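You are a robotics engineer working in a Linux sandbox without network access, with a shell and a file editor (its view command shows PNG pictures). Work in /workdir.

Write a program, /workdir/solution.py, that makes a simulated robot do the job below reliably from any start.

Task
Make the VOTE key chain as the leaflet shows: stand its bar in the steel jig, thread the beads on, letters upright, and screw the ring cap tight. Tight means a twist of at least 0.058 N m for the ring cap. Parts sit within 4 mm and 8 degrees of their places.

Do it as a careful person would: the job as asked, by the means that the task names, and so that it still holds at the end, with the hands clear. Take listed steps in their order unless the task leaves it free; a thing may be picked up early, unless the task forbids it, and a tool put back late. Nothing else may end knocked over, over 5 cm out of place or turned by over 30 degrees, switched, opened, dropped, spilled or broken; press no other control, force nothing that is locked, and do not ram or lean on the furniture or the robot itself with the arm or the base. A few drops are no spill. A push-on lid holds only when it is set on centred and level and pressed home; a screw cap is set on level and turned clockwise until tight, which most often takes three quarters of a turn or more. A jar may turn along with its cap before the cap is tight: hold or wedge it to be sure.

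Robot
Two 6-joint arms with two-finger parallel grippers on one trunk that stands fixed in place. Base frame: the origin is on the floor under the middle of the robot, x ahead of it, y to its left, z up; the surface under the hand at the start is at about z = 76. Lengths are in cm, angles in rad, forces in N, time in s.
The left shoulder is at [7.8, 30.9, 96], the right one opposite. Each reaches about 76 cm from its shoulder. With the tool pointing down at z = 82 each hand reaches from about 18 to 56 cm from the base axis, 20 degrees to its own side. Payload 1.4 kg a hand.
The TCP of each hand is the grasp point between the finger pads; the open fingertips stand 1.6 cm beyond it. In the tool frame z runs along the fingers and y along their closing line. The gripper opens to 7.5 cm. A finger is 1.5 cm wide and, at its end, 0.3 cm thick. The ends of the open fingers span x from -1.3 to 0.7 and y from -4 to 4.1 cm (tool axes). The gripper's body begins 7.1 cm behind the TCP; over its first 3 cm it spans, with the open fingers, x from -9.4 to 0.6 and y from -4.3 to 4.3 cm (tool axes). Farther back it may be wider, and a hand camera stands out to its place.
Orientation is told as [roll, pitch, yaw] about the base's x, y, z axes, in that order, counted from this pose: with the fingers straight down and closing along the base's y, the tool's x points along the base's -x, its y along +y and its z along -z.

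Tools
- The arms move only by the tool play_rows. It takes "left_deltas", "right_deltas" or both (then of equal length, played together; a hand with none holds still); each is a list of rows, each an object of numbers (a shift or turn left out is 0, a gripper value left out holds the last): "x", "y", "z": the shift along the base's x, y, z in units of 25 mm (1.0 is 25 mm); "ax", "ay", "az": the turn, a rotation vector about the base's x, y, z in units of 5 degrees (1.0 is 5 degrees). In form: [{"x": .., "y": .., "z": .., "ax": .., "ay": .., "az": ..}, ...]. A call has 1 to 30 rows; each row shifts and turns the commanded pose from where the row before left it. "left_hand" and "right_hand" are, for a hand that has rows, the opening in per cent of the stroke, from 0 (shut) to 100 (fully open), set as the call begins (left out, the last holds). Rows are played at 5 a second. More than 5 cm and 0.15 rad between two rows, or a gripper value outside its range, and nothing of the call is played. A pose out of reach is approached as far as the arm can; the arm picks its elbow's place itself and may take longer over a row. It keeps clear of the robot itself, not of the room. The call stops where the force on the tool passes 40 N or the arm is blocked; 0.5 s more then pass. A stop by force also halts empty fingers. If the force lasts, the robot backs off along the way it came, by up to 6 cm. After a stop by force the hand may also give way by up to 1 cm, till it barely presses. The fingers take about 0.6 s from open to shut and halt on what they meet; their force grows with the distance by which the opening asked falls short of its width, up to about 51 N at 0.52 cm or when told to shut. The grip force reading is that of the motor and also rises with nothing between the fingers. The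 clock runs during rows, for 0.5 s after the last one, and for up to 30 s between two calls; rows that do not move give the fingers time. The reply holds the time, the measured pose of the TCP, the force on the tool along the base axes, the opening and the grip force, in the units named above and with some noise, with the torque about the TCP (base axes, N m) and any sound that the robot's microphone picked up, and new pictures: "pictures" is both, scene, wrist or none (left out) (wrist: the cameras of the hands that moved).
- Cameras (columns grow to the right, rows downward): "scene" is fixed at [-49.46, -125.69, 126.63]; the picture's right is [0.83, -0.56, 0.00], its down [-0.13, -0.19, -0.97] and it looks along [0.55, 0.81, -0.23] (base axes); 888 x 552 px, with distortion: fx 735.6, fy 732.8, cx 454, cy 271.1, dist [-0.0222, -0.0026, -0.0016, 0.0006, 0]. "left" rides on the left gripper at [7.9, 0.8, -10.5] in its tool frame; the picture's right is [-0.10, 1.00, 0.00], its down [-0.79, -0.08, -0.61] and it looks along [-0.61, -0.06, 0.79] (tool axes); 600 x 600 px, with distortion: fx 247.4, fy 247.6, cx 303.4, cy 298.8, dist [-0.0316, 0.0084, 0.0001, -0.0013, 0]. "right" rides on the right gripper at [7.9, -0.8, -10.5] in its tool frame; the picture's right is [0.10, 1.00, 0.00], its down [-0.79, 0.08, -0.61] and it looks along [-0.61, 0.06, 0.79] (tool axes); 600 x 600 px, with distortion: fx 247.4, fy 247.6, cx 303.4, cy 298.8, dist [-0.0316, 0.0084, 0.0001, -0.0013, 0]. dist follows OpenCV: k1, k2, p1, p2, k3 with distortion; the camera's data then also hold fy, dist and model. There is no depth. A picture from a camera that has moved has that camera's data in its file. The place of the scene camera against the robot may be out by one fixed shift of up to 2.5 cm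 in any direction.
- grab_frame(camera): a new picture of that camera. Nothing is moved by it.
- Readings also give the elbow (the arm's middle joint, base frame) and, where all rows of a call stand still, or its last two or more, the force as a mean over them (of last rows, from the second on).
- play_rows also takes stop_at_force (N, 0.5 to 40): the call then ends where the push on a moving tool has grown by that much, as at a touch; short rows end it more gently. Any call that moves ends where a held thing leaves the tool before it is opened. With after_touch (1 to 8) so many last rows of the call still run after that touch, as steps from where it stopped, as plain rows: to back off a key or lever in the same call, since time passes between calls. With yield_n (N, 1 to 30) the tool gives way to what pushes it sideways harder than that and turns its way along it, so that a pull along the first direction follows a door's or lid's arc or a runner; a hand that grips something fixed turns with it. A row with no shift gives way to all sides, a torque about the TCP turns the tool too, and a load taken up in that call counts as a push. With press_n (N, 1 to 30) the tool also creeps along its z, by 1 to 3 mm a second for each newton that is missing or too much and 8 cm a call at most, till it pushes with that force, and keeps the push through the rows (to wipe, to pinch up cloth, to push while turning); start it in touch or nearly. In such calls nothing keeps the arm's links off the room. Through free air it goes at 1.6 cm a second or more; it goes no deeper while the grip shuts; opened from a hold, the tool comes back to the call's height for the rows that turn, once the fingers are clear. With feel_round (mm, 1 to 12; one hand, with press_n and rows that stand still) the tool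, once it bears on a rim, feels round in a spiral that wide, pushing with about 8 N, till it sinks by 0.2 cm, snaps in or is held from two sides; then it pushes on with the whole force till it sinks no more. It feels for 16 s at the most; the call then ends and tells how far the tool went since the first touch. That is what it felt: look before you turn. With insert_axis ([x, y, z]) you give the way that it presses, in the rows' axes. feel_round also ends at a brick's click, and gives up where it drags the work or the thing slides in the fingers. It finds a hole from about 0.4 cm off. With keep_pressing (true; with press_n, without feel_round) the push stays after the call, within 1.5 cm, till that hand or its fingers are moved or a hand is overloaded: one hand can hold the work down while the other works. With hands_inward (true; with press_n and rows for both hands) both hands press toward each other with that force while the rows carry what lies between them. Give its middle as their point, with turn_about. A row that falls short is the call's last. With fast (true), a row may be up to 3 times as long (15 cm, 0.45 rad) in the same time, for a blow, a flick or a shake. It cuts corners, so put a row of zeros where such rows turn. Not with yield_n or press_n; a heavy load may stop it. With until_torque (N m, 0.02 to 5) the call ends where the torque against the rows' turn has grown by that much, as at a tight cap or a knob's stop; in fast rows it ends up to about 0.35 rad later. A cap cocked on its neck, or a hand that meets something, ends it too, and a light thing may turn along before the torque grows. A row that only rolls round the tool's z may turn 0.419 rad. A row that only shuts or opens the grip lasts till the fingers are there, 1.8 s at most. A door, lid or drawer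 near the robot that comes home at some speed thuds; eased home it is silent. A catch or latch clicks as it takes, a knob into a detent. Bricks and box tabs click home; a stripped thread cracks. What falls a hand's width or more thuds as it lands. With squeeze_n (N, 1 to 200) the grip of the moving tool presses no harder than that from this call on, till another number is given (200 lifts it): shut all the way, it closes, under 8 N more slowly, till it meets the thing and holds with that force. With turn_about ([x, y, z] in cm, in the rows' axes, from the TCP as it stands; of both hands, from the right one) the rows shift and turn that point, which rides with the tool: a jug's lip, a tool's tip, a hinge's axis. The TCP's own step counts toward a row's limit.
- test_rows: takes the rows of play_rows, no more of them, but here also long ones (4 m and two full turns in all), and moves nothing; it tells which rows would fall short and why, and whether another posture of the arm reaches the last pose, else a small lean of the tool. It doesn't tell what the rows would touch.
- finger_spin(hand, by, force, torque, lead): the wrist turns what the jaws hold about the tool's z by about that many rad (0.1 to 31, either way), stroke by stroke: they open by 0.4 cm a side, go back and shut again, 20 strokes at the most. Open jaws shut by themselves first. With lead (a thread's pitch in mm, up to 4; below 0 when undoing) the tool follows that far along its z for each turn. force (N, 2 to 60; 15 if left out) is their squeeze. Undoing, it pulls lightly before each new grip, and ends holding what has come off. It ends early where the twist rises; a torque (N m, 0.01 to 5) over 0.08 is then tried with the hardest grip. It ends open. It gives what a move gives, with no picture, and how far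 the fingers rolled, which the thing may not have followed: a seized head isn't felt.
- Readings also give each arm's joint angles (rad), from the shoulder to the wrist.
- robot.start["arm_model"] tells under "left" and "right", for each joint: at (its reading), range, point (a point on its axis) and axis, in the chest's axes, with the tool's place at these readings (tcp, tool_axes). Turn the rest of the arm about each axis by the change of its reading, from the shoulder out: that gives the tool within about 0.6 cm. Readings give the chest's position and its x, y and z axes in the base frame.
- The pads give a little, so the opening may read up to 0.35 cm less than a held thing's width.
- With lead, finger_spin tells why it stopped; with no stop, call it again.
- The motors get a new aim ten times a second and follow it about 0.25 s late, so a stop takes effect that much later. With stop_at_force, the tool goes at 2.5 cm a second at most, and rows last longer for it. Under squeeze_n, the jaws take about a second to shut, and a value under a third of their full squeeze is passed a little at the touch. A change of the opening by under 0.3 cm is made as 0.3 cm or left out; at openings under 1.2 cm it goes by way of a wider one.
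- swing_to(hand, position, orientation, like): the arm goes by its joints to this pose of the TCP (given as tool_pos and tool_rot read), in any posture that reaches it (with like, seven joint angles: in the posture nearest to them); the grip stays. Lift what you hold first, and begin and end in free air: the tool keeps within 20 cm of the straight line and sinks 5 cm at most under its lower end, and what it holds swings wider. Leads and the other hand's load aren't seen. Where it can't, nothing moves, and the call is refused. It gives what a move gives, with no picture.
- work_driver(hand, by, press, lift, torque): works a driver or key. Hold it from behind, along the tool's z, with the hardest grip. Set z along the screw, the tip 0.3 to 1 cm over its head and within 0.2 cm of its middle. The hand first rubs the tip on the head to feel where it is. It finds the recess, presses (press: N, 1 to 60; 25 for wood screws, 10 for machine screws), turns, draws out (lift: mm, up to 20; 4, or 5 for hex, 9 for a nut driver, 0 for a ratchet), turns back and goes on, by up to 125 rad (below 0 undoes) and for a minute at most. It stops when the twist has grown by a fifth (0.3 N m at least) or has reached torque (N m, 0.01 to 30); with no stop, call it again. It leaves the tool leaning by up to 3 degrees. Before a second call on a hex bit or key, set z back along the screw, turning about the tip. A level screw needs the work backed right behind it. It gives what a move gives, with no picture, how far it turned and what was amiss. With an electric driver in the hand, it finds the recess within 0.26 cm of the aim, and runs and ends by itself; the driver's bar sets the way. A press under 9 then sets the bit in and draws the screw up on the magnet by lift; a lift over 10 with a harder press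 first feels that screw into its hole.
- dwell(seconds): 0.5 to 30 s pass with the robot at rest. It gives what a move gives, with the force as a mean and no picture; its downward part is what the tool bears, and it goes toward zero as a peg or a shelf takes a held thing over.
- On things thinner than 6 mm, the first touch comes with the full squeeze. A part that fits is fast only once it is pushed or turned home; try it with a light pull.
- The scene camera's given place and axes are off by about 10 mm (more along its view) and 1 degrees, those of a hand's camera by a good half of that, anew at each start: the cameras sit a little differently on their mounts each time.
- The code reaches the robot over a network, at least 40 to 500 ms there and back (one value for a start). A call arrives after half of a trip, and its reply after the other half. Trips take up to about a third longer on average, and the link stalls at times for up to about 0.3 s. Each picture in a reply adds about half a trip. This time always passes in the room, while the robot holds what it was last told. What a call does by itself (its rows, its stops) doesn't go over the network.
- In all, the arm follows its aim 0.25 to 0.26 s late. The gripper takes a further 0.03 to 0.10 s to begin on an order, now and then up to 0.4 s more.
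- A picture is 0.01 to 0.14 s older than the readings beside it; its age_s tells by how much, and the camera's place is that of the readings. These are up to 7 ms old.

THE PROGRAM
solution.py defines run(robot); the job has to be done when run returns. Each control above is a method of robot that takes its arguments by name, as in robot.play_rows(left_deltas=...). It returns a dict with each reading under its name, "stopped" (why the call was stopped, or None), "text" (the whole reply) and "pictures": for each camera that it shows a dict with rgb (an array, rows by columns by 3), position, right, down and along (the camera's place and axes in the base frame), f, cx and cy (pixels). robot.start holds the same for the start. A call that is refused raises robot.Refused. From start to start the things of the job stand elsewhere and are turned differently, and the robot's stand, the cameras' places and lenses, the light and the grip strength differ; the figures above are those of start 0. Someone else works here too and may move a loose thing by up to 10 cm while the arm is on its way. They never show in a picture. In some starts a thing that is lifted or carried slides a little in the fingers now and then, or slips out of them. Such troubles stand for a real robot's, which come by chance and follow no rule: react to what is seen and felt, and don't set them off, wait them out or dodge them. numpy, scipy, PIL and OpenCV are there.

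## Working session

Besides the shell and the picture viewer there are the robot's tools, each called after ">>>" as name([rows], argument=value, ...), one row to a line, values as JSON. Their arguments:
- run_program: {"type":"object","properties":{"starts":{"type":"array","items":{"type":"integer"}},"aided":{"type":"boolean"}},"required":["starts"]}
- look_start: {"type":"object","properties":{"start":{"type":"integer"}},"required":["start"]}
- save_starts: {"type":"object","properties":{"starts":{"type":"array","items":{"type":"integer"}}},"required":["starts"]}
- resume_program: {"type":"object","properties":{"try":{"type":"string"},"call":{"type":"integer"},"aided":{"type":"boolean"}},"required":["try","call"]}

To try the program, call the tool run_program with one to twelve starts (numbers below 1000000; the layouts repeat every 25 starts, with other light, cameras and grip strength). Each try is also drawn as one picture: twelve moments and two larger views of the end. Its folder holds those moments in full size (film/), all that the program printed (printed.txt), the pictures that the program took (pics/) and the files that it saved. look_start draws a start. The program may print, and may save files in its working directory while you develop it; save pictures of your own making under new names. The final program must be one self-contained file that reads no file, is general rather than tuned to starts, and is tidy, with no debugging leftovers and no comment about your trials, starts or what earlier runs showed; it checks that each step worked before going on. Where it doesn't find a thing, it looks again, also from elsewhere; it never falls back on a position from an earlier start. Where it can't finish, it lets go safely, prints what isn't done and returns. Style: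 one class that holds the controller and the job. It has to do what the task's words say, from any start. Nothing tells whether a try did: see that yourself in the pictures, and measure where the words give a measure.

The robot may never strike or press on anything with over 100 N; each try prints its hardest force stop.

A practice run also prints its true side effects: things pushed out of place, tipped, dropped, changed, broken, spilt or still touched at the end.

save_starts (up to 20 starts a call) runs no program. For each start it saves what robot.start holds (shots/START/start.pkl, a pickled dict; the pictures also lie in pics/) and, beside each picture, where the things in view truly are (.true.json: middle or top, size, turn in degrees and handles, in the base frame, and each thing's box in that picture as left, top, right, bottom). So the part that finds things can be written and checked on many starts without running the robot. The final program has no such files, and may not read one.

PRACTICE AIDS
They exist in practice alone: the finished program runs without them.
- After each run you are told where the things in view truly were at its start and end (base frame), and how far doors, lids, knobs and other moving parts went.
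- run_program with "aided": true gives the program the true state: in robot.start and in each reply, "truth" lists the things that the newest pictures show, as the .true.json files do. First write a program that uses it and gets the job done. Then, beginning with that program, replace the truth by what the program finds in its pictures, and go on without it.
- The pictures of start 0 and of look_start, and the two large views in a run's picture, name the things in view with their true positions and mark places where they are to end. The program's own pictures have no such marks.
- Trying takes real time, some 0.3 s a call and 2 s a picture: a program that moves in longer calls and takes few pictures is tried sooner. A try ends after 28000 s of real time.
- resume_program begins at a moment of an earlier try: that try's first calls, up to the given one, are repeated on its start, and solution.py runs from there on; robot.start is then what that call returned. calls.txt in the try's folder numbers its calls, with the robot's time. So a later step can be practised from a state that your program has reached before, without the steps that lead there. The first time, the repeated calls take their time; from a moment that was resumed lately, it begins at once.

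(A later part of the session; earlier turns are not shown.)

```bash
cd /workdir; ls dev; wc -l dev/p*.py
```

```text
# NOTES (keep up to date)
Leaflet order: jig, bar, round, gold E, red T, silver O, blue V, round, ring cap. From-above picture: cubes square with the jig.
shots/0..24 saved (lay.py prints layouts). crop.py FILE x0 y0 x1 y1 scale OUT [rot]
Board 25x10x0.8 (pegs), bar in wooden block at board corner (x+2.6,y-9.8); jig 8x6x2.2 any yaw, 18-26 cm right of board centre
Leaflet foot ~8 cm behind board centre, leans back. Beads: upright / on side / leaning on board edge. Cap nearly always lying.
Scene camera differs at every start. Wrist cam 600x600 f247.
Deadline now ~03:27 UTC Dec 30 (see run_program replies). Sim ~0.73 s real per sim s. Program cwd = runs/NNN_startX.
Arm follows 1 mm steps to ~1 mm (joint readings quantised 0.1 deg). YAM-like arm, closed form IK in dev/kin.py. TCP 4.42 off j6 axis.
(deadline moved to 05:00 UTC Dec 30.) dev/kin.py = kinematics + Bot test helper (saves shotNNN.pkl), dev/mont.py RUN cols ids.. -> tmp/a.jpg
Reported wrist-cam poses are ~0.5-1 cm / 2-4 deg off. Truth 'box' is not usable for PnP. Wrist pics: gripper fills lower half (view rotated 180).
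Leaflet leans back; beads/cap can be close to it -> pitch tool forward (fingers' straight side faces camera, tool +x).
__pycache__
ba.py
build.sh
cal.py
ed.py
errfit.py
fake.py
fakeall.sh
fing.py
kin.py
lg.sh
main.py
mklev.py
mont.py
off.py
offplan.py
old
ov.py
p1.py
p2.py
p2b.py
p3.py
p4.py
p5.py
p6.py
p7.py
replay.py
truecam.py
wrap.py
zoom.py
  303 dev/p1.py
  373 dev/p2.py
  179 dev/p2b.py
  189 dev/p3.py
  274 dev/p4.py
  153 dev/p5.py
  180 dev/p6.py
  255 dev/p7.py
 1906 total
```

```bash
cd /workdir; cat dev/p1.py dev/p2.py
```

```text
"""Assembles the VOTE key chain: bar into the jig, six beads on, ring cap screwed tight.

Lengths are in cm and angles in rad. A pose is a 4 x 4 matrix in the base frame.
"""
import collections
import functools
import itertools
from types import SimpleNamespace as Record

import cv2
import numpy as np
from scipy import ndimage, stats
from scipy.sparse import csgraph
from scipy.spatial import distance
from scipy.spatial.transform import Rotation

HANDS = ("right", "left")
OTHER = {"right": "left", "left": "right"}
SIDE = {"right": -1.0, "left": 1.0}
UP = np.array([0.0, 0.0, 1.0])
DOWN = np.diag([-1.0, 1.0, -1.0])
rad = np.radians
norm = np.linalg.norm

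# The arms: link lengths, the wrist's centre in the tool frame and the joints' ranges.
UPPER_ARM, FOREARM, FOREARM_BEND, WRIST_LINK, SHOULDER_OUT = 26.4, 25.225, 0.2402, 7.4, 2.0
WRIST = np.array([-4.42, 0.0, -16.63])
JOINT_LOW = np.array([-1.7, -1.536, 0.52, -1.536, -1.536, -2.059])
JOINT_HIGH = np.array([1.7, 2.059, 3.054, 1.536, 1.536, 2.059])
# Near full stretch the elbow's angle changes fast, so the room that it has left counts for less.
LOW_WEIGHT = np.array([1.0, 1.0, 0.35, 1.0, 1.0, 1.0])
# About how far each joint moves the hand for a radian.
LEVERS = np.array([55.0, 55.0, 45.0, 25.0, 20.0, 12.0])
# Boxes (middle, size) that cover the robot's own body: the plate and the arms' pedestals on it.
BODY = [((4.0, 0.0, 82.1), (25.0, 90.0, 5.2)), ((6.0, 30.0, 90.0), (11.5, 11.5, 14.0)), ((6.0, -30.0, 90.0), (11.5, 11.5, 14.0))]
# How far an arm's errors may go: six joint offsets, and its camera's turn and shift.
ARM_ERROR = np.r_[rad([1.2, 0.7, 0.6, 2.0, 1.5, 2.5]), rad([0.5] * 3), [0.6] * 3]
ARM_NOISE = np.r_[rad([0.1] * 3), [0.06] * 3]
# A finger in the tool frame: z, its back edge's x, its front edge's x and its thickness there.
FINGER = np.array([[1.6, -0.45, 0.55, 0.3], [1.0, -0.85, 0.8, 0.4], [0.0, -1.6, 0.85, 0.55], [-1.3, -2.5, 0.95, 0.85],
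                   [-4.8, -5.2, 1.25, 2.5], [-6.2, -9.4, 1.3, 2.5]])
# The gripper's stroke, its first touch and its squeeze (N), and the twist (N m) that shows the cap to be tight.
STROKE, TOUCH, SQUEEZE, TWIST = 7.5, 5.0, 35.0, 0.08
# How high the hand arrives over a part, and a part over its mate.
HOVER, APPROACH = 4.5, 2.0
BEADS = ["first round", "E", "T", "O", "V", "last round"]
ORDER = ["bar"] + BEADS + ["cap"]
TABLE = 76.0
BENCH, TILE = ((28.0, -42.0), (68.0, 42.0)), 5.2
# Where the right and the left hand look from at first: x, y, z, and yaw and pitch in degrees.
SCAN = [((36, -30, 97, 0, 20), (34, 30, 97, 0, 20)), ((43, -24, 95, 60, 10), (42, 22, 95, -65, 12)),
        ((41, -32, 94, -20, 3), (41, 4, 95, -20, 25)), ((41, -16, 94, 5, 8), (40, 16, 94, -10, 5)),
        ((41, -2, 95, 20, 22), (41, 30, 94, 25, 3)), ((39, 8, 95, 70, 30), (33, 40, 95, -35, 40)),
        ((34, -20, 95, -25, 40), (38, 20, 96, 35, 35))]


# ---------------------------------------------------------------- geometry

def rot(vector):
    return cv2.Rodrigues(np.asarray(vector, float))[0]


def rotvec(R):
    return Rotation.from_matrix(R).as_rotvec()


def rx(angle):
    return rot([angle, 0.0, 0.0])


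def ry(angle):
    return rot([0.0, angle, 0.0])


def rz(angle):
    return rot([0.0, 0.0, angle])


def pose(R=None, p=(0.0, 0.0, 0.0)):
    T = np.eye(4)
    if R is not None:
        T[:3, :3] = R
    T[:3, 3] = p
    return T


def inv(T):
    return pose(T[:3, :3].T, -T[:3, :3].T @ T[:3, 3])


def apply(T, points):
    return np.asarray(points, float) @ T[:3, :3].T + T[:3, 3]


def unit(v):
    return v / (norm(v, axis=-1, keepdims=True) + 1e-12)


def shifted(T, by):
    return pose(T[:3, :3], T[:3, 3] + by)


def nudged(T, step):
    """T turned about its own origin by step[:3] and shifted by step[3:]."""
    return pose(rot(step[:3]) @ T[:3, :3], T[:3, 3] + step[3:])


def between(A, B):
    """The step that nudges A onto B."""
    return np.r_[rotvec(B[:3, :3] @ A[:3, :3].T), B[:3, 3] - A[:3, 3]]


def aim(yaw, pitch):
    """The tool's axes, leaning by pitch from straight down with its fingers toward yaw."""
    return rz(yaw) @ ry(-pitch) @ DOWN


def wrap(angle, period=2 * np.pi):
    return (angle + period / 2) % period - period / 2


def heading(v):
    return np.arctan2(v[1], v[0])


def dip(v):
    return np.arcsin(-unit(v)[2])


def angle_between(a, b):
    return np.arccos(np.clip(unit(a) @ unit(b), -1.0, 1.0))


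def turn_onto(a, b):
    """The smallest rotation that takes direction a to direction b."""
    return rot(unit(np.cross(a, b)) * angle_between(a, b))


# ---------------------------------------------------------------- the arms

def shoulder(hand):
    return np.array([6.0, 30.0 * SIDE[hand], 96.0])


def joints_for(T, hand):
    """The joint angles that put the tool at T, or None beyond the arm's length."""
    wrist = apply(T, WRIST) - shoulder(hand)
    swing = heading(wrist)
    M = rz(-swing) @ T[:3, :3] @ DOWN
    slope = np.pi + np.arctan2(M[0, 2], M[2, 2])
    out = np.hypot(wrist[0], wrist[1]) - SHOULDER_OUT - WRIST_LINK * np.sin(slope)
    up = wrist[2] - WRIST_LINK * np.cos(slope)
    cosine = (out ** 2 + up ** 2 - UPPER_ARM ** 2 - FOREARM ** 2) / (2 * UPPER_ARM * FOREARM)
    if abs(cosine) > 1:
        return None
    bend = np.arccos(cosine)
    lift = np.arctan2(out, up) - np.arctan2(FOREARM * np.sin(bend), UPPER_ARM + FOREARM * cosine)
    elbow = bend + FOREARM_BEND
    return np.array([swing, lift, elbow, slope - lift - elbow,
                     np.arcsin(np.clip(-M[1, 2], -1, 1)), -np.arctan2(M[1, 0], M[1, 1])])


def arm_chain(q, hand):
    """The shoulder, elbow, forearm's end and wrist centre, and the tool's pose, at these joint angles."""
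    Z = rz(q[0])
    slopes = np.array([np.pi / 2, q[1], q[1] + q[2] - FOREARM_BEND, q[1] + q[2] + q[3]])
    lengths = np.array([SHOULDER_OUT, UPPER_ARM, FOREARM, WRIST_LINK])
    links = np.c_[lengths * np.sin(slopes), np.zeros(4), lengths * np.cos(slopes)]
    points = shoulder(hand) + np.cumsum(links, axis=0) @ Z.T
    R = Z @ ry(slopes[3] - np.pi) @ rx(q[4]) @ rz(-q[5]) @ DOWN
    return points, pose(R, points[3] - R @ WRIST)


def joint_error(q, hand, error):
    """What the joints truly stand beyond their readings: their offsets, and their sag under the arm's weight."""
    (root, elbow, forearm, wrist), T = arm_chain(q, hand)
    palm, slope = apply(T, [-4.4, 0.0, -11.0]), q[1] + q[2] + q[3]
    out, side = np.array([np.cos(q[0]), np.sin(q[0]), 0.0]), np.array([-np.sin(q[0]), np.cos(q[0]), 0.0])
    shoulder_sag = 0.0033 * (elbow - root) + 0.0015 * (forearm - root) + 0.0022 * (wrist - root) + 0.0026 * (palm - root)
    pitch_sag = 0.028 * (palm - forearm) + 0.024 * (wrist - forearm)
    side_sag = 0.056 * (palm - wrist) @ side * np.cos(slope)
    return error[:6] + rad([0.0, shoulder_sag @ out, 0.0, pitch_sag @ out, side_sag, 0.0])


def reading_pose(reply, hand):
    return pose(Rotation.from_euler("xyz", reply[hand + "_tool_rot"]).as_matrix() @ DOWN, reply[hand + "_tool_pos"])


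# ---------------------------------------------------------------- cameras

def camera_pose(picture):
    u, _, v = np.linalg.svd(np.array([picture["right"], picture["down"], picture["along"]], float).T)
    return pose(u @ v, picture["position"])


def lens_of(picture):
    K = np.array([[picture["f"], 0, picture["cx"]], [0, picture.get("fy", picture["f"]), picture["cy"]], [0, 0, 1.0]])
    return K, np.array(picture.get("dist", np.zeros(5)), float)


def to_pixels(view, local):
    """Pixels of points given in the camera's frame; points behind it land far outside the picture."""
    K, (k1, k2, p1, p2, _) = view.lens
    depth = np.maximum(local[..., 2], 1e-3)
    x, y = np.clip(local[..., 0] / depth, -3, 3), np.clip(local[..., 1] / depth, -3, 3)
    r2 = x * x + y * y
    radial = 1 + r2 * (k1 + k2 * r2)
    u = x * radial + 2 * p1 * x * y + p2 * (r2 + 2 * x * x)
    v = y * radial + 2 * p2 * x * y + p1 * (r2 + 2 * y * y)
    return np.stack([K[0, 0] * u + K[0, 2], K[1, 1] * v + K[1, 2]], axis=-1)


def project(view, points):
    return to_pixels(view, (np.asarray(points, float) - view.T[:3, 3]) @ view.T[:3, :3])


def rays(view, pixels):
    """Unit rays through pixels, in the camera's frame."""
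    flat = cv2.undistortPoints(np.asarray(pixels, float).reshape(-1, 1, 2), *view.lens)[:, 0]
    return unit(np.c_[flat, np.ones(len(flat))])


def sample(image, pixels):
    """The image's values at any array of pixels, read between them; 0 outside."""
    flat = pixels.reshape(-1, 2).astype(np.float32)
    count = len(flat)
    flat = np.pad(flat, ((0, -count % 256), (0, 0))).reshape(-1, 256, 2)
    values = cv2.remap(image, flat, None, cv2.INTER_LINEAR)
    return values.reshape((-1,) + image.shape[2:])[:count].reshape(pixels.shape[:-1] + image.shape[2:])


def find_features(view):
    sift = cv2.SIFT_create(1300, contrastThreshold=0.015, enable_precise_upscale=True)
    grey = cv2.cvtColor(view.rgb, cv2.COLOR_RGB2GRAY)
    points, descriptors = sift.detectAndCompute(grey, cv2.erode(np.uint8(view.clear > 0.5), np.ones((19, 19))))
    if len(points) < 8:
        return None
    return rays(view, [k.pt for k in points]), np.sqrt(descriptors / descriptors.sum(1, keepdims=True))


def match_features(a, b):
    """The rays of the features that two views share, or None where they share too few."""
    if a.features is None or b.features is None or norm(a.T[:3, 3] - b.T[:3, 3]) < 1.5:
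        return None
    alike = a.features[1] @ b.features[1].T
    rows, best, back = np.arange(len(alike)), alike.argmax(1), alike.argmax(0)
    first = alike[rows, best]
    alike[rows, best] = 0
    good = (back[best] == rows) & (1 - first < 0.6 * (1 - alike.max(1)))
    return (a.features[0][good], b.features[0][best[good]]) if good.sum() >= 12 else None


def epipolar(Ta, Tb, rays_a, rays_b):
    """By how many pixels paired rays miss each other, and how nudging either camera changes that."""
    a, b, base = rays_a @ Ta[:3, :3].T, rays_b @ Tb[:3, :3].T, Tb[:3, 3] - Ta[:3, 3]
    normal, ta, bt = np.cross(a, b), np.cross(base, a), np.cross(b, base)
    scale = np.sqrt((ta ** 2).sum(1) + (bt ** 2).sum(1) + 1e-4)[:, None]
    miss = (normal @ base)[:, None] / scale
    by_shift = (normal - miss * (np.cross(a, ta) + np.cross(bt, b)) / scale) / scale
    return 250 * miss[:, 0], 250 * np.hstack([np.cross(a, bt) / scale, -by_shift, np.cross(b, ta) / scale, by_shift])


def robust_normal(miss, slope, spread):
    """Normal equations that discount misses well over spread."""
    weight = 1 / (1 + (miss / spread) ** 2) ** 2 / (2 * spread) ** 2
    return slope.T @ (slope * weight[:, None]), slope.T @ (weight * miss)


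def expected_camera(view, error):
    """Where an arm with these errors holds the camera of a view."""
    tool = arm_chain(view.q + joint_error(view.q, view.hand, error), view.hand)[1]
    return tool @ nudged(view.mount, error[6:])


def adjust(views, pairs, errors, spreads):
    """Bundle adjustment: refines the views' poses and both arms' errors, in place."""
    count, size = len(views), len(ARM_ERROR)
    start = {hand: 6 * count + size * k for k, hand in enumerate(HANDS)}
    slopes = []
    for view in views:
        expected = expected_camera(view, errors[view.hand])
        tried = [between(expected, expected_camera(view, errors[view.hand] + 1e-4 * e)) / 1e-4 for e in np.eye(size)]
        slopes.append(np.hstack([np.eye(6), -np.array(tried).T]))
    for spread in spreads:
        H, g = np.zeros((6 * count + 2 * size,) * 2), np.zeros(6 * count + 2 * size)
        for i, j, rays_i, rays_j in pairs:
            block, pull = robust_normal(*epipolar(views[i].T, views[j].T, rays_i, rays_j), spread)
            at = np.r_[6 * i:6 * i + 6, 6 * j:6 * j + 6]
            H[np.ix_(at, at)] += block
            g[at] += pull
        for i, (view, J) in enumerate(zip(views, slopes)):
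            at = np.r_[6 * i:6 * i + 6, start[view.hand]:start[view.hand] + size]
            H[np.ix_(at, at)] += J.T @ (J / ARM_NOISE[:, None] ** 2)
            g[at] += J.T @ (between(expected_camera(view, errors[view.hand]), view.T) / ARM_NOISE ** 2)
        for hand in HANDS:
            at = np.arange(start[hand], start[hand] + size)
            H[at, at] += ARM_ERROR ** -2
            g[at] += errors[hand] / ARM_ERROR ** 2
        step = -np.linalg.solve(H, g)
        for i, view in enumerate(views):
            view.T = nudged(view.T, step[6 * i:6 * i + 6])
        for hand in HANDS:
            errors[hand] = errors[hand] + step[start[hand]:start[hand] + size]

# ---------------------------------------------------------------- the parts
# A bead's frame lies in its middle with z up its hole, the bar's and the cap's under their feet with the ring in
# the xz plane, and the board's and the jig's in the middle of their tops with x along them.

CUBE, BALL, BALL_HALF, BORE, SINK = 0.85, 0.9, 0.7, 0.26, 0.06
BOARD, JIG, SOCKET, SOCKET_DEPTH = (25.0, 10.0, 0.8), (8.0, 6.0, 2.2), 0.66, 1.4
LEAFLET, LEAFLET_LEAN, BLOCK, BLOCK_AT = (42.0, 30.4), rad(18), (3.3, 3.3, 1.2), (-9.8, -2.6, 0.0)
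PEGS = [(x, y, 0.0) for x in (9.8, 3.4, -3.0) for y in (-2.6, 2.6)] + [(-9.8, 2.6, 0.0)]
FOOT, BAR_LENGTH, SHAFT = (1.2, 1.2, 2.4), 12.8, 0.2
BARREL, BARREL_LENGTH, DOME, RING, RING_HEIGHT, WIRE = 0.64, 1.1, 0.92, 1.35, 2.8, 0.13
# How far the cap sinks over the bar's tip by itself, how much farther when screwed, and how much a turn.
CAP_MOUTH, THREAD, PITCH = 0.55, 0.28, 0.07
# Boxes (middle, size) that cover each kind of part.
SOLIDS = {"cube": [((0, 0, 0), (1.7, 1.7, 1.7))], "jig": [((0, 0, -JIG[2] / 2), JIG)],
          "round": [((0, 0, 0), (1.6, 1.6, 0.8)), ((0, 0, 0), (1.1, 1.1, 1.4))],
          "bar": [((0, 0, FOOT[2] / 2), FOOT), ((0, 0, BAR_LENGTH / 2), (0.5, 0.5, BAR_LENGTH))],
          "cap": [((0, 0, 0.7), (1.3, 1.3, 1.4)), ((0, 0, RING_HEIGHT), (3.0, 0.25, 3.0))]}
# The letters' outlines, anticlockwise, and whether they are lighter (1) or darker (-1) than their beads.
OVAL = np.array([(np.cos(a), np.sin(a)) for a in np.arange(12) * np.pi / 6])
LETTERS = {
    "T": (1, [[(-.15, -.6), (.15, -.6), (.15, .26), (.5, .26), (.5, .6), (-.5, .6), (-.5, .26), (-.15, .26)]]),
    "V": (1, [[(-.15, -.6), (.15, -.6), (.56, .6), (.26, .6), (0, -.23), (-.26, .6), (-.56, .6)]]),
    "E": (-1, [[(-.38, -.55), (.4, -.55), (.4, -.33), (-.13, -.33), (-.13, -.11), (.33, -.11), (.33, .11),
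                (-.13, .11), (-.13, .33), (.4, .33), (.4, .55), (-.38, .55)]]),
    "O": (-1, [OVAL * 0.58, OVAL[::-1] * 0.35])}


def kind_of(name):
    return "cube" if name in LETTERS else name.split()[-1]


def half_height(bead):
    return CUBE if bead in LETTERS else BALL_HALF


def seat_height(name):
    """How high a part's frame lies over the bar's underside once it is put on."""
    if name not in BEADS:
        return {"bar": 0.0, "cap": BAR_LENGTH - CAP_MOUTH}[name]
    return FOOT[2] + sum(2 * half_height(below) for below in BEADS[:BEADS.index(name)]) + half_height(name)


def corners_of(name):
    signs = np.array(list(itertools.product((-0.5, 0.5), (-0.5, 0.5), np.linspace(-0.5, 0.5, 5))))
< truncated lines 349-377 >
...between two faces in view."""
    half, centre, rows = np.array(size) / 2, np.array(centre, float), []
    for k, (i, j) in enumerate(((1, 2), (2, 0), (0, 1))):
        for si, sj in itertools.product((-1, 1), repeat=2):
            seen = int(si * (eye[i] - centre[i]) > half[i]) + int(sj * (eye[j] - centre[j]) > half[j])
            if seen:
                middle, way = centre.copy(), np.eye(3)[k] * (half[k] - 2 * rounding)
                middle[[i, j]] += si * (half[i] - 0.3 * rounding), sj * (half[j] - 0.3 * rounding)
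                inside = centre + (seen == 2) * half[2] * UP
                way *= 1 if np.cross(way, inside - middle) @ (eye - middle) > 0 else -1
                weights = rim if seen == 1 else (0.0, brim[1]) if k == 2 else brim
                rows.append(edge(middle - way, middle + way, gap, *weights))
    return rows


def rod_edges(eye, low, high, radius, gap):
    """The two sides of a round rod on the z axis."""
    side = radius * unit(np.cross(UP, eye))
    return [edge(s * side + low * UP, s * side + high * UP, gap) for s in (-1, 1)]


@functools.cache
def cube_faces(letter):
    """Each face's normal and the edges of what is on it."""
    light, loops = LETTERS[letter]
    faces = [(s * UP, circle(s * (CUBE - SINK) * UP, s * UP, BORE, 10, -1.5, 0.0)) for s in (-1, 1)]
    for k in range(4):
        R = rz(k * np.pi / 2)
        strokes = [outline(np.c_[np.full(len(loop), CUBE), loop] @ R.T, 0.2, light, 0.0) for loop in loops]
        faces.append((R[:, 0], np.vstack(strokes)))
    return faces


def blank_model(eye):
    return np.vstack(box_edges(eye, (0, 0, 0), [2 * CUBE] * 3, 0.28, rounding=0.13))


def cube_model(letter, eye):
    faces = [rows for normal, rows in cube_faces(letter) if normal @ unit(eye - CUBE * normal) > 0.2]
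    return np.vstack(faces + [blank_model(eye)])


def lump_model(eye):
    return circle(np.zeros(3), eye, 0.93, 20)


def round_model(eye):
    rim = circle(np.zeros(3), eye, BALL, 32)
    rows = [rim[np.abs(rim[:, 2]) < BALL_HALF]]
    for s in (-1, 1):
        flat = circle(s * BALL_HALF * UP, s * UP, np.sqrt(BALL ** 2 - BALL_HALF ** 2), 16)
        rows.append(flat[(flat[:, :2] @ eye[:2] + flat[:, 2] * eye[2]) * np.sign(s * eye[2]) < 0])
        if s * unit(eye)[2] > 0.25:
            rows.append(circle(s * (BALL_HALF - SINK) * UP, s * UP, BORE, 12, -2.0, 0.0))
    return np.vstack(rows)


def cap_model(eye):
    wire = circle(RING_HEIGHT * UP, (0, 1, 0), RING, 28)
    wire = wire[wire[:, 2] > RING_HEIGHT - RING + 0.1]
    rows = rod_edges(eye, 0.05, BARREL_LENGTH, BARREL, 0.25)
    for s in (-1, 1):
        side = wire.copy()
        side[:, :3] += s * WIRE * unit(np.cross(wire[:, 3:6], eye - wire[:, :3]))
        side[:, 7] = 0.7
        rows.append(side)
    rim, dome = circle(np.zeros(3), UP, BARREL - 0.02, 16), circle(DOME * UP, eye - DOME * UP, BARREL, 16)
    rows += [rim if eye[2] < 0 else rim[rim[:, :2] @ eye[:2] > 0], dome[dome[:, 2] > DOME + 0.05]]
    if unit(eye)[2] < -0.25:
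        rows.append(circle(0.05 * UP, -UP, 0.22, 8, -1.0, 0.0))
    return np.vstack(rows)


def bar_model(hidden, eye, covered=FOOT[2]):
    """The bar with its foot hidden up to that height, and its shaft up to covered."""
    rows = rod_edges(eye, covered + 0.2, BAR_LENGTH - 0.15, SHAFT, 0.4)
    tip = circle((BAR_LENGTH - SHAFT) * UP, eye - BAR_LENGTH * UP, SHAFT, 12, 0.0, 2.0)
    rows.append(tip[tip[:, 2] > BAR_LENGTH - SHAFT])
    if hidden < FOOT[2]:
        size = (FOOT[0], FOOT[1], FOOT[2] - hidden)
        rows += box_edges(eye, (0, 0, (hidden + FOOT[2]) / 2), size, 0.2, (-0.9, 0.1), (0.0, 0.1), 0.04)
    return np.vstack(rows)


def stack_model(beads, covered, eye):
    """The bar's upper end and, counting for less, the beads near it: pairs of model and pose on the bar."""
    rows = [bar_model(FOOT[2], eye, covered)]
    for model, T in beads:
        part = model(apply(inv(T), eye))
        rows.append(np.c_[apply(T, part[:, :3]), part[:, 3:6] @ T[:3, :3].T, 0.3 * part[:, 6:]])
    return np.vstack(rows)


def jig_model(eye, empty=True):
    rows = box_edges(eye, (0, 0, -JIG[2] / 2), JIG, 0.5, brim=(0.0, 1.0), rounding=0.12)
    rows = [part for part in rows if part[:, 2].max() > -0.2]
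    square = SOCKET * np.array([(1, 1, 0), (-1, 1, 0), (-1, -1, 0), (1, -1, 0)])
    return np.vstack(rows + [outline(square, 0.25, -1.5, 0.5)] * empty)


def board_model(eye):
    return np.vstack(box_edges(eye, (0, 0, -BOARD[2] / 2), BOARD, 0.6, (-0.5, 0.5), (1.0, 0.0), 0.1))


def block_model(eye):
    return np.vstack(box_edges(eye, BLOCK_AT + BLOCK[2] / 2 * UP, BLOCK, 0.4, brim=(0.0, 1.0), rounding=0.12))


def leaflet_model(eye):
    """The sheet and its dark picture, in a frame on its foot with x toward its back."""
    half, height = LEAFLET[0] / 2, LEAFLET[1]
    sheet = [(0, half, 0.4), (0, -half, 0.4), (0, -half, height), (0, half, height)]
    picture = [(0, -5.45, 1.7), (0, -14.55, 1.7), (0, -14.55, 8.4), (0, -5.45, 8.4)]
    return np.vstack([outline(sheet, 1.5, 0.0, 0.3), outline(picture, 0.6, -1.0, 0.0)])


def model_of(name):
    if name in LETTERS:
        return functools.partial(cube_model, name)
    return {"round": round_model, "cap": cap_model, "jig": jig_model, "bar": functools.partial(bar_model, 0.0)}[kind_of(name)]


# ---------------------------------------------------------------- fitting models to pictures

LOOSE, SLIDING = (0.5, 0.5, 0.5, 0.8, 0.8, 0.8), (0.0, 0.0, 0.3, 0.8, 0.8, 0.0)


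def sight_axes(view, place):
    """The directions to the right, downward and away, as a view shows a place."""
    away = unit(place - view.T[:3, 3])
    right = unit(np.cross(view.T[:3, 1], away))
    return np.array([right, np.cross(away, right), away])


def extent(model, view, T):
    """The middle and the radius of a model, in its own frame."""
    points = model(apply(inv(T), view.T[:3, 3]))[:, :3]
    middle = (points.min(0) + points.max(0)) / 2
    return middle, norm(points - middle, axis=1).max()


def close_up(view, centre, reach, blur):
    """A view's surroundings of centre, squarely seen, as a field of edge directions blurred by blur."""
    eye = view.T[:3, 3]
    far = norm(centre - eye)
    pixel = far / view.lens[0][0, 0]
    step = max(blur / 1.5, pixel / 1.6)
    x, y, z = sight_axes(view, centre)
    grid = np.arange(-int(reach / step), int(reach / step) + 1) * step
    pixels = project(view, centre + grid[None, :, None] * x + grid[:, None, None] * y).astype(np.float32)
    source = view.rgb if step < 1.2 * pixel else cv2.GaussianBlur(view.rgb, (0, 0), 0.5 * step / pixel)
    image = cv2.remap(source, pixels, None, cv2.INTER_CUBIC).astype(np.float32)
    clear = cv2.remap(view.clear, pixels, None, cv2.INTER_NEAREST)
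    clear = cv2.erode(clear, np.ones((3, 3), np.uint8))
    if clear.mean() < 0.15:
        return None
    soft = max(0.45 * blur, 0.45 * pixel)
    image /= image[clear > 0].mean() + 10
    spread = np.hypot(soft, pixel) / step
    image = cv2.GaussianBlur(image, (0, 0), soft / step) - cv2.GaussianBlur(image, (0, 0), 2.3 * spread)
    gx, gy = (cv2.Sobel(image, cv2.CV_32F, *order, scale=0.31 * spread) for order in ((1, 0), (0, 1)))
    xx, yy, xy = (cv2.transform(a * b, np.full((1, 3), 1 / 3)) for a, b in ((gx, gx), (gy, gy), (gx, gy)))
    strength = np.sqrt(xx + yy) + 1e-6
    lx, ly = (cv2.transform(g, np.array([[0.3, 0.5, 0.2]])) for g in (gx, gy))
    plain, signed = clear / (strength * (strength + 0.12)), clear / (np.hypot(lx, ly) + 0.2)
    field = cv2.merge([(xx - yy) * plain, 2 * xy * plain, lx * signed, ly * signed])
    if blur > pixel:
        field = cv2.GaussianBlur(field, (0, 0), 0.6 * blur / step)
    return Record(field=field, clear=clear, eye=eye, axes=np.array([x, y, z]), focal=far / step,
                  middle=(len(grid) - 1) / 2, weight=1 / (far + 5))


def agreement(model, patches, T, Rs, ps):
    """How well the model agrees with the close-ups, from about -1 to 1, at each of many poses near T."""
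    total, mass = np.zeros(len(ps)), 1e-9
    for patch in patches:
        rows = model(apply(inv(T), patch.eye))
        local = (apply(T, rows[:, :3]) - patch.eye) @ patch.axes.T
        way = rows[:, 3:6] @ (patch.axes @ T[:3, :3]).T
        flat = way[:, :2] - way[:, 2:] * local[:, :2] / local[:, 2:]
        length = norm(flat, axis=1) + 1e-9
        nx, ny = flat[:, 1] / length, -flat[:, 0] / length
        mix = np.c_[rows[:, 7] * (nx * nx - ny * ny), rows[:, 7] * 2 * nx * ny, rows[:, 6] * nx, rows[:, 6] * ny]
        spots = np.float32(rows[:, :3]) @ np.float32(patch.axes @ Rs).transpose(0, 2, 1)
        spots += np.float32((ps - patch.eye) @ patch.axes.T)[:, None]
        pixels = spots[..., :2] * (np.float32(patch.focal) / spots[..., 2:]) + np.float32(patch.middle)
        values = cv2.remap(patch.field, pixels, None, cv2.INTER_LINEAR)
        total += patch.weight * (values.reshape(len(ps), -1) @ np.float32(mix * length[:, None]).ravel())
        seen = sample(patch.clear, local[:, :2] * patch.focal / local[:, 2:] + patch.middle)
        mass += patch.weight * (length * (np.abs(rows[:, 6]) + rows[:, 7])) @ (0.15 + 0.85 * seen)
    return total / mass


def close_ups(views, centre, reach, blur):
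    return [patch for view in views if (patch := close_up(view, centre, reach, blur))]


def fit(model, views, T, sway=LOOSE, blurs=(0.2, 0.1, 0.05), trust=0.012):
    """The model's pose near T and its agreement there; sway tells how far it may well be turned and shifted from T."""
    pivot, size = extent(model, views[0], T)
    random, mean, weights = np.random.default_rng(0), np.zeros(6), np.log(16.5 / np.arange(1, 17))
    weights /= weights.sum()

    def poses(tries):
        steps = np.atleast_2d(tries) * sway
        Rs = Rotation.from_rotvec(steps[:, :3]).as_matrix() @ T[:3, :3]
        return Rs, apply(T, pivot) + steps[:, 3:] - Rs @ pivot

    found, patches = T, []
    for blur in blurs:
        patches = close_ups(views, apply(found, pivot), 1.15 * size + 4 * blur + 0.3, blur)
        cover = np.diag(np.minimum(1.0, np.repeat([0.9 * blur / size, 0.8 * blur], 3) / (np.array(sway) + 1e-9)) ** 2)
        for _ in range(9 if blur == blurs[-1] else 6):
            steps = random.standard_normal((32, 6)) @ np.linalg.cholesky(cover + 1e-10 * np.eye(6)).T
            steps = np.vstack([steps, -steps])
            doubt = trust * np.log1p(((mean + steps) ** 2).sum(1) / 3)
            best = steps[np.argsort(doubt - agreement(model, patches, found, *poses(mean + steps)))[:len(weights)]]
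            mean, cover = mean + weights @ best, 0.35 * cover + 0.65 * (best.T * weights) @ best
            found = pose(*(part[0] for part in poses(mean)))
    return found, agreement(model, patches, found, *poses(mean))[0]


def track(model, view, T, shifts, turn=(0.0, 0.0, 0.0), pivot=(0.0, 0.0, 0.0)):
    """The model's best pose within two shifts and a turn about the pivot, either way from T, and its agreement there."""
    middle, size = extent(model, view, T)
    best = np.zeros(3)
    for blur, line in ((0.1, np.linspace(-1, 1, 25)), (0.05, np.linspace(-0.12, 0.12, 13))):
        tries = best + np.array(list(itertools.product(line, line, line[::3] if any(turn) else [0.0])))
        Rs = Rotation.from_rotvec(np.outer(tries[:, 2], turn)).as_matrix() @ T[:3, :3]
        ps = apply(T, pivot) + tries[:, :2] @ shifts - Rs @ pivot
        scores = agreement(model, close_ups([view], apply(T, middle), 1.15 * size + 1.3, blur), T, Rs, ps)
        k = np.argmax(scores - 0.1 * (tries ** 2).sum(1) - 0.03 * (np.abs(tries[:, 2]) > 1e-6))
        best = tries[k]
    return pose(Rs[k], ps[k]), scores[k]


def misplacement(view, mark, within):
    """The shift that makes a view show a mark just where it is thought to be, or None if it doesn't show it."""
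    found, score = track(mark.model, view, mark.T, within * sight_axes(view, apply(mark.T, mark.point))[:2])
    return mark.T[:3, 3] - found[:3, 3] if score > 0.3 else None


def masked(view, points):
    """The view without what lies within the outline of these points."""
    clear = cv2.fillConvexPoly(view.clear.copy(), cv2.convexHull(np.int32(np.round(project(view, points)))), 0)
    return Record(**dict(vars(view), clear=clear))


def best_of(model, views, centre, turns, shifts, blur, keep, pivot=(0, 0, 0), reach=3.0):
    """The few best poses that have one of these rotations and the pivot at one of these shifts from centre."""
    patches, found = close_ups(views, centre, reach, blur), []
    for R in turns:
        T = pose(R, centre - R @ pivot)
        scores = agreement(model, patches, T, np.broadcast_to(R, (len(shifts), 3, 3)), T[:3, 3] + shifts)
        found.append((scores.max(), shifted(T, shifts[scores.argmax()])))
    return [T for _, T in sorted(found, key=lambda pair: -pair[0])[:keep]]


def grid_of(reach, step, heights=(0.0,)):
    line = np.arange(-reach, reach + 1e-6, step)
    return np.array(list(itertools.product(line, line, heights)))


def views_of(views, centre, count, reach=1.0):
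    """The nearest views that show centre unhidden, from sides as different as there are."""
    ring = centre + reach * np.vstack([np.zeros(3), np.eye(3)[:2], -np.eye(3)[:2]])
    options = [view for view in views if sample(view.clear, project(view, ring)).mean() > 0.7]
    chosen = []
    while options and len(chosen) < count:
        def cost(view):
            sight = view.T[:3, 3] - centre
            apart = min([angle_between(sight, other.T[:3, 3] - centre) for other in chosen] + [0.5])
            return np.log(norm(sight)) - apart + 2 * max(0.0, 0.45 - unit(sight)[2])
        chosen.append(options.pop(int(np.argmin([cost(view) for view in options]))))
    return chosen


def plan_view(views, low, high, height, step, share=0.5):
    """The plane at this height from above (rows along x), white balanced, and the place of each of its pixels."""
    xs, ys = np.arange(low[0], high[0], step), np.arange(low[1], high[1], step)
    places = np.stack(np.broadcast_arrays(xs[:, None], ys[None, :], height), axis=-1)
    layers, merits = [], []
    for view in views:
        pixels = project(view, places).astype(np.float32)
        sight = view.T[:3, 3] - places
        far = norm(sight, axis=-1)
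        merit = cv2.remap(view.clear, pixels, None, cv2.INTER_NEAREST) * (sight[..., 2] / far) ** 3 / far ** 2
        layers.append(cv2.remap(view.rgb, pixels, None, cv2.INTER_LINEAR) / white_of(view))
        merits.append(np.float32(merit))
    merits = np.array(merits)
    merits = np.where(merits >= share * merits.max(0), merits, 0) + 1e-12
    return sum(layer * merit[..., None] for layer, merit in zip(layers, merits)) / merits.sum(0)[..., None], places


def white_of(view):
    """The colour that the bench and the leaflet have in a view."""
    colours = view.rgb[::6, ::6][view.clear[::6, ::6] > 0].astype(np.float32)
    light = colours.min(1)
    return np.median(colours[light >= np.percentile(light, 70)], axis=0)
```

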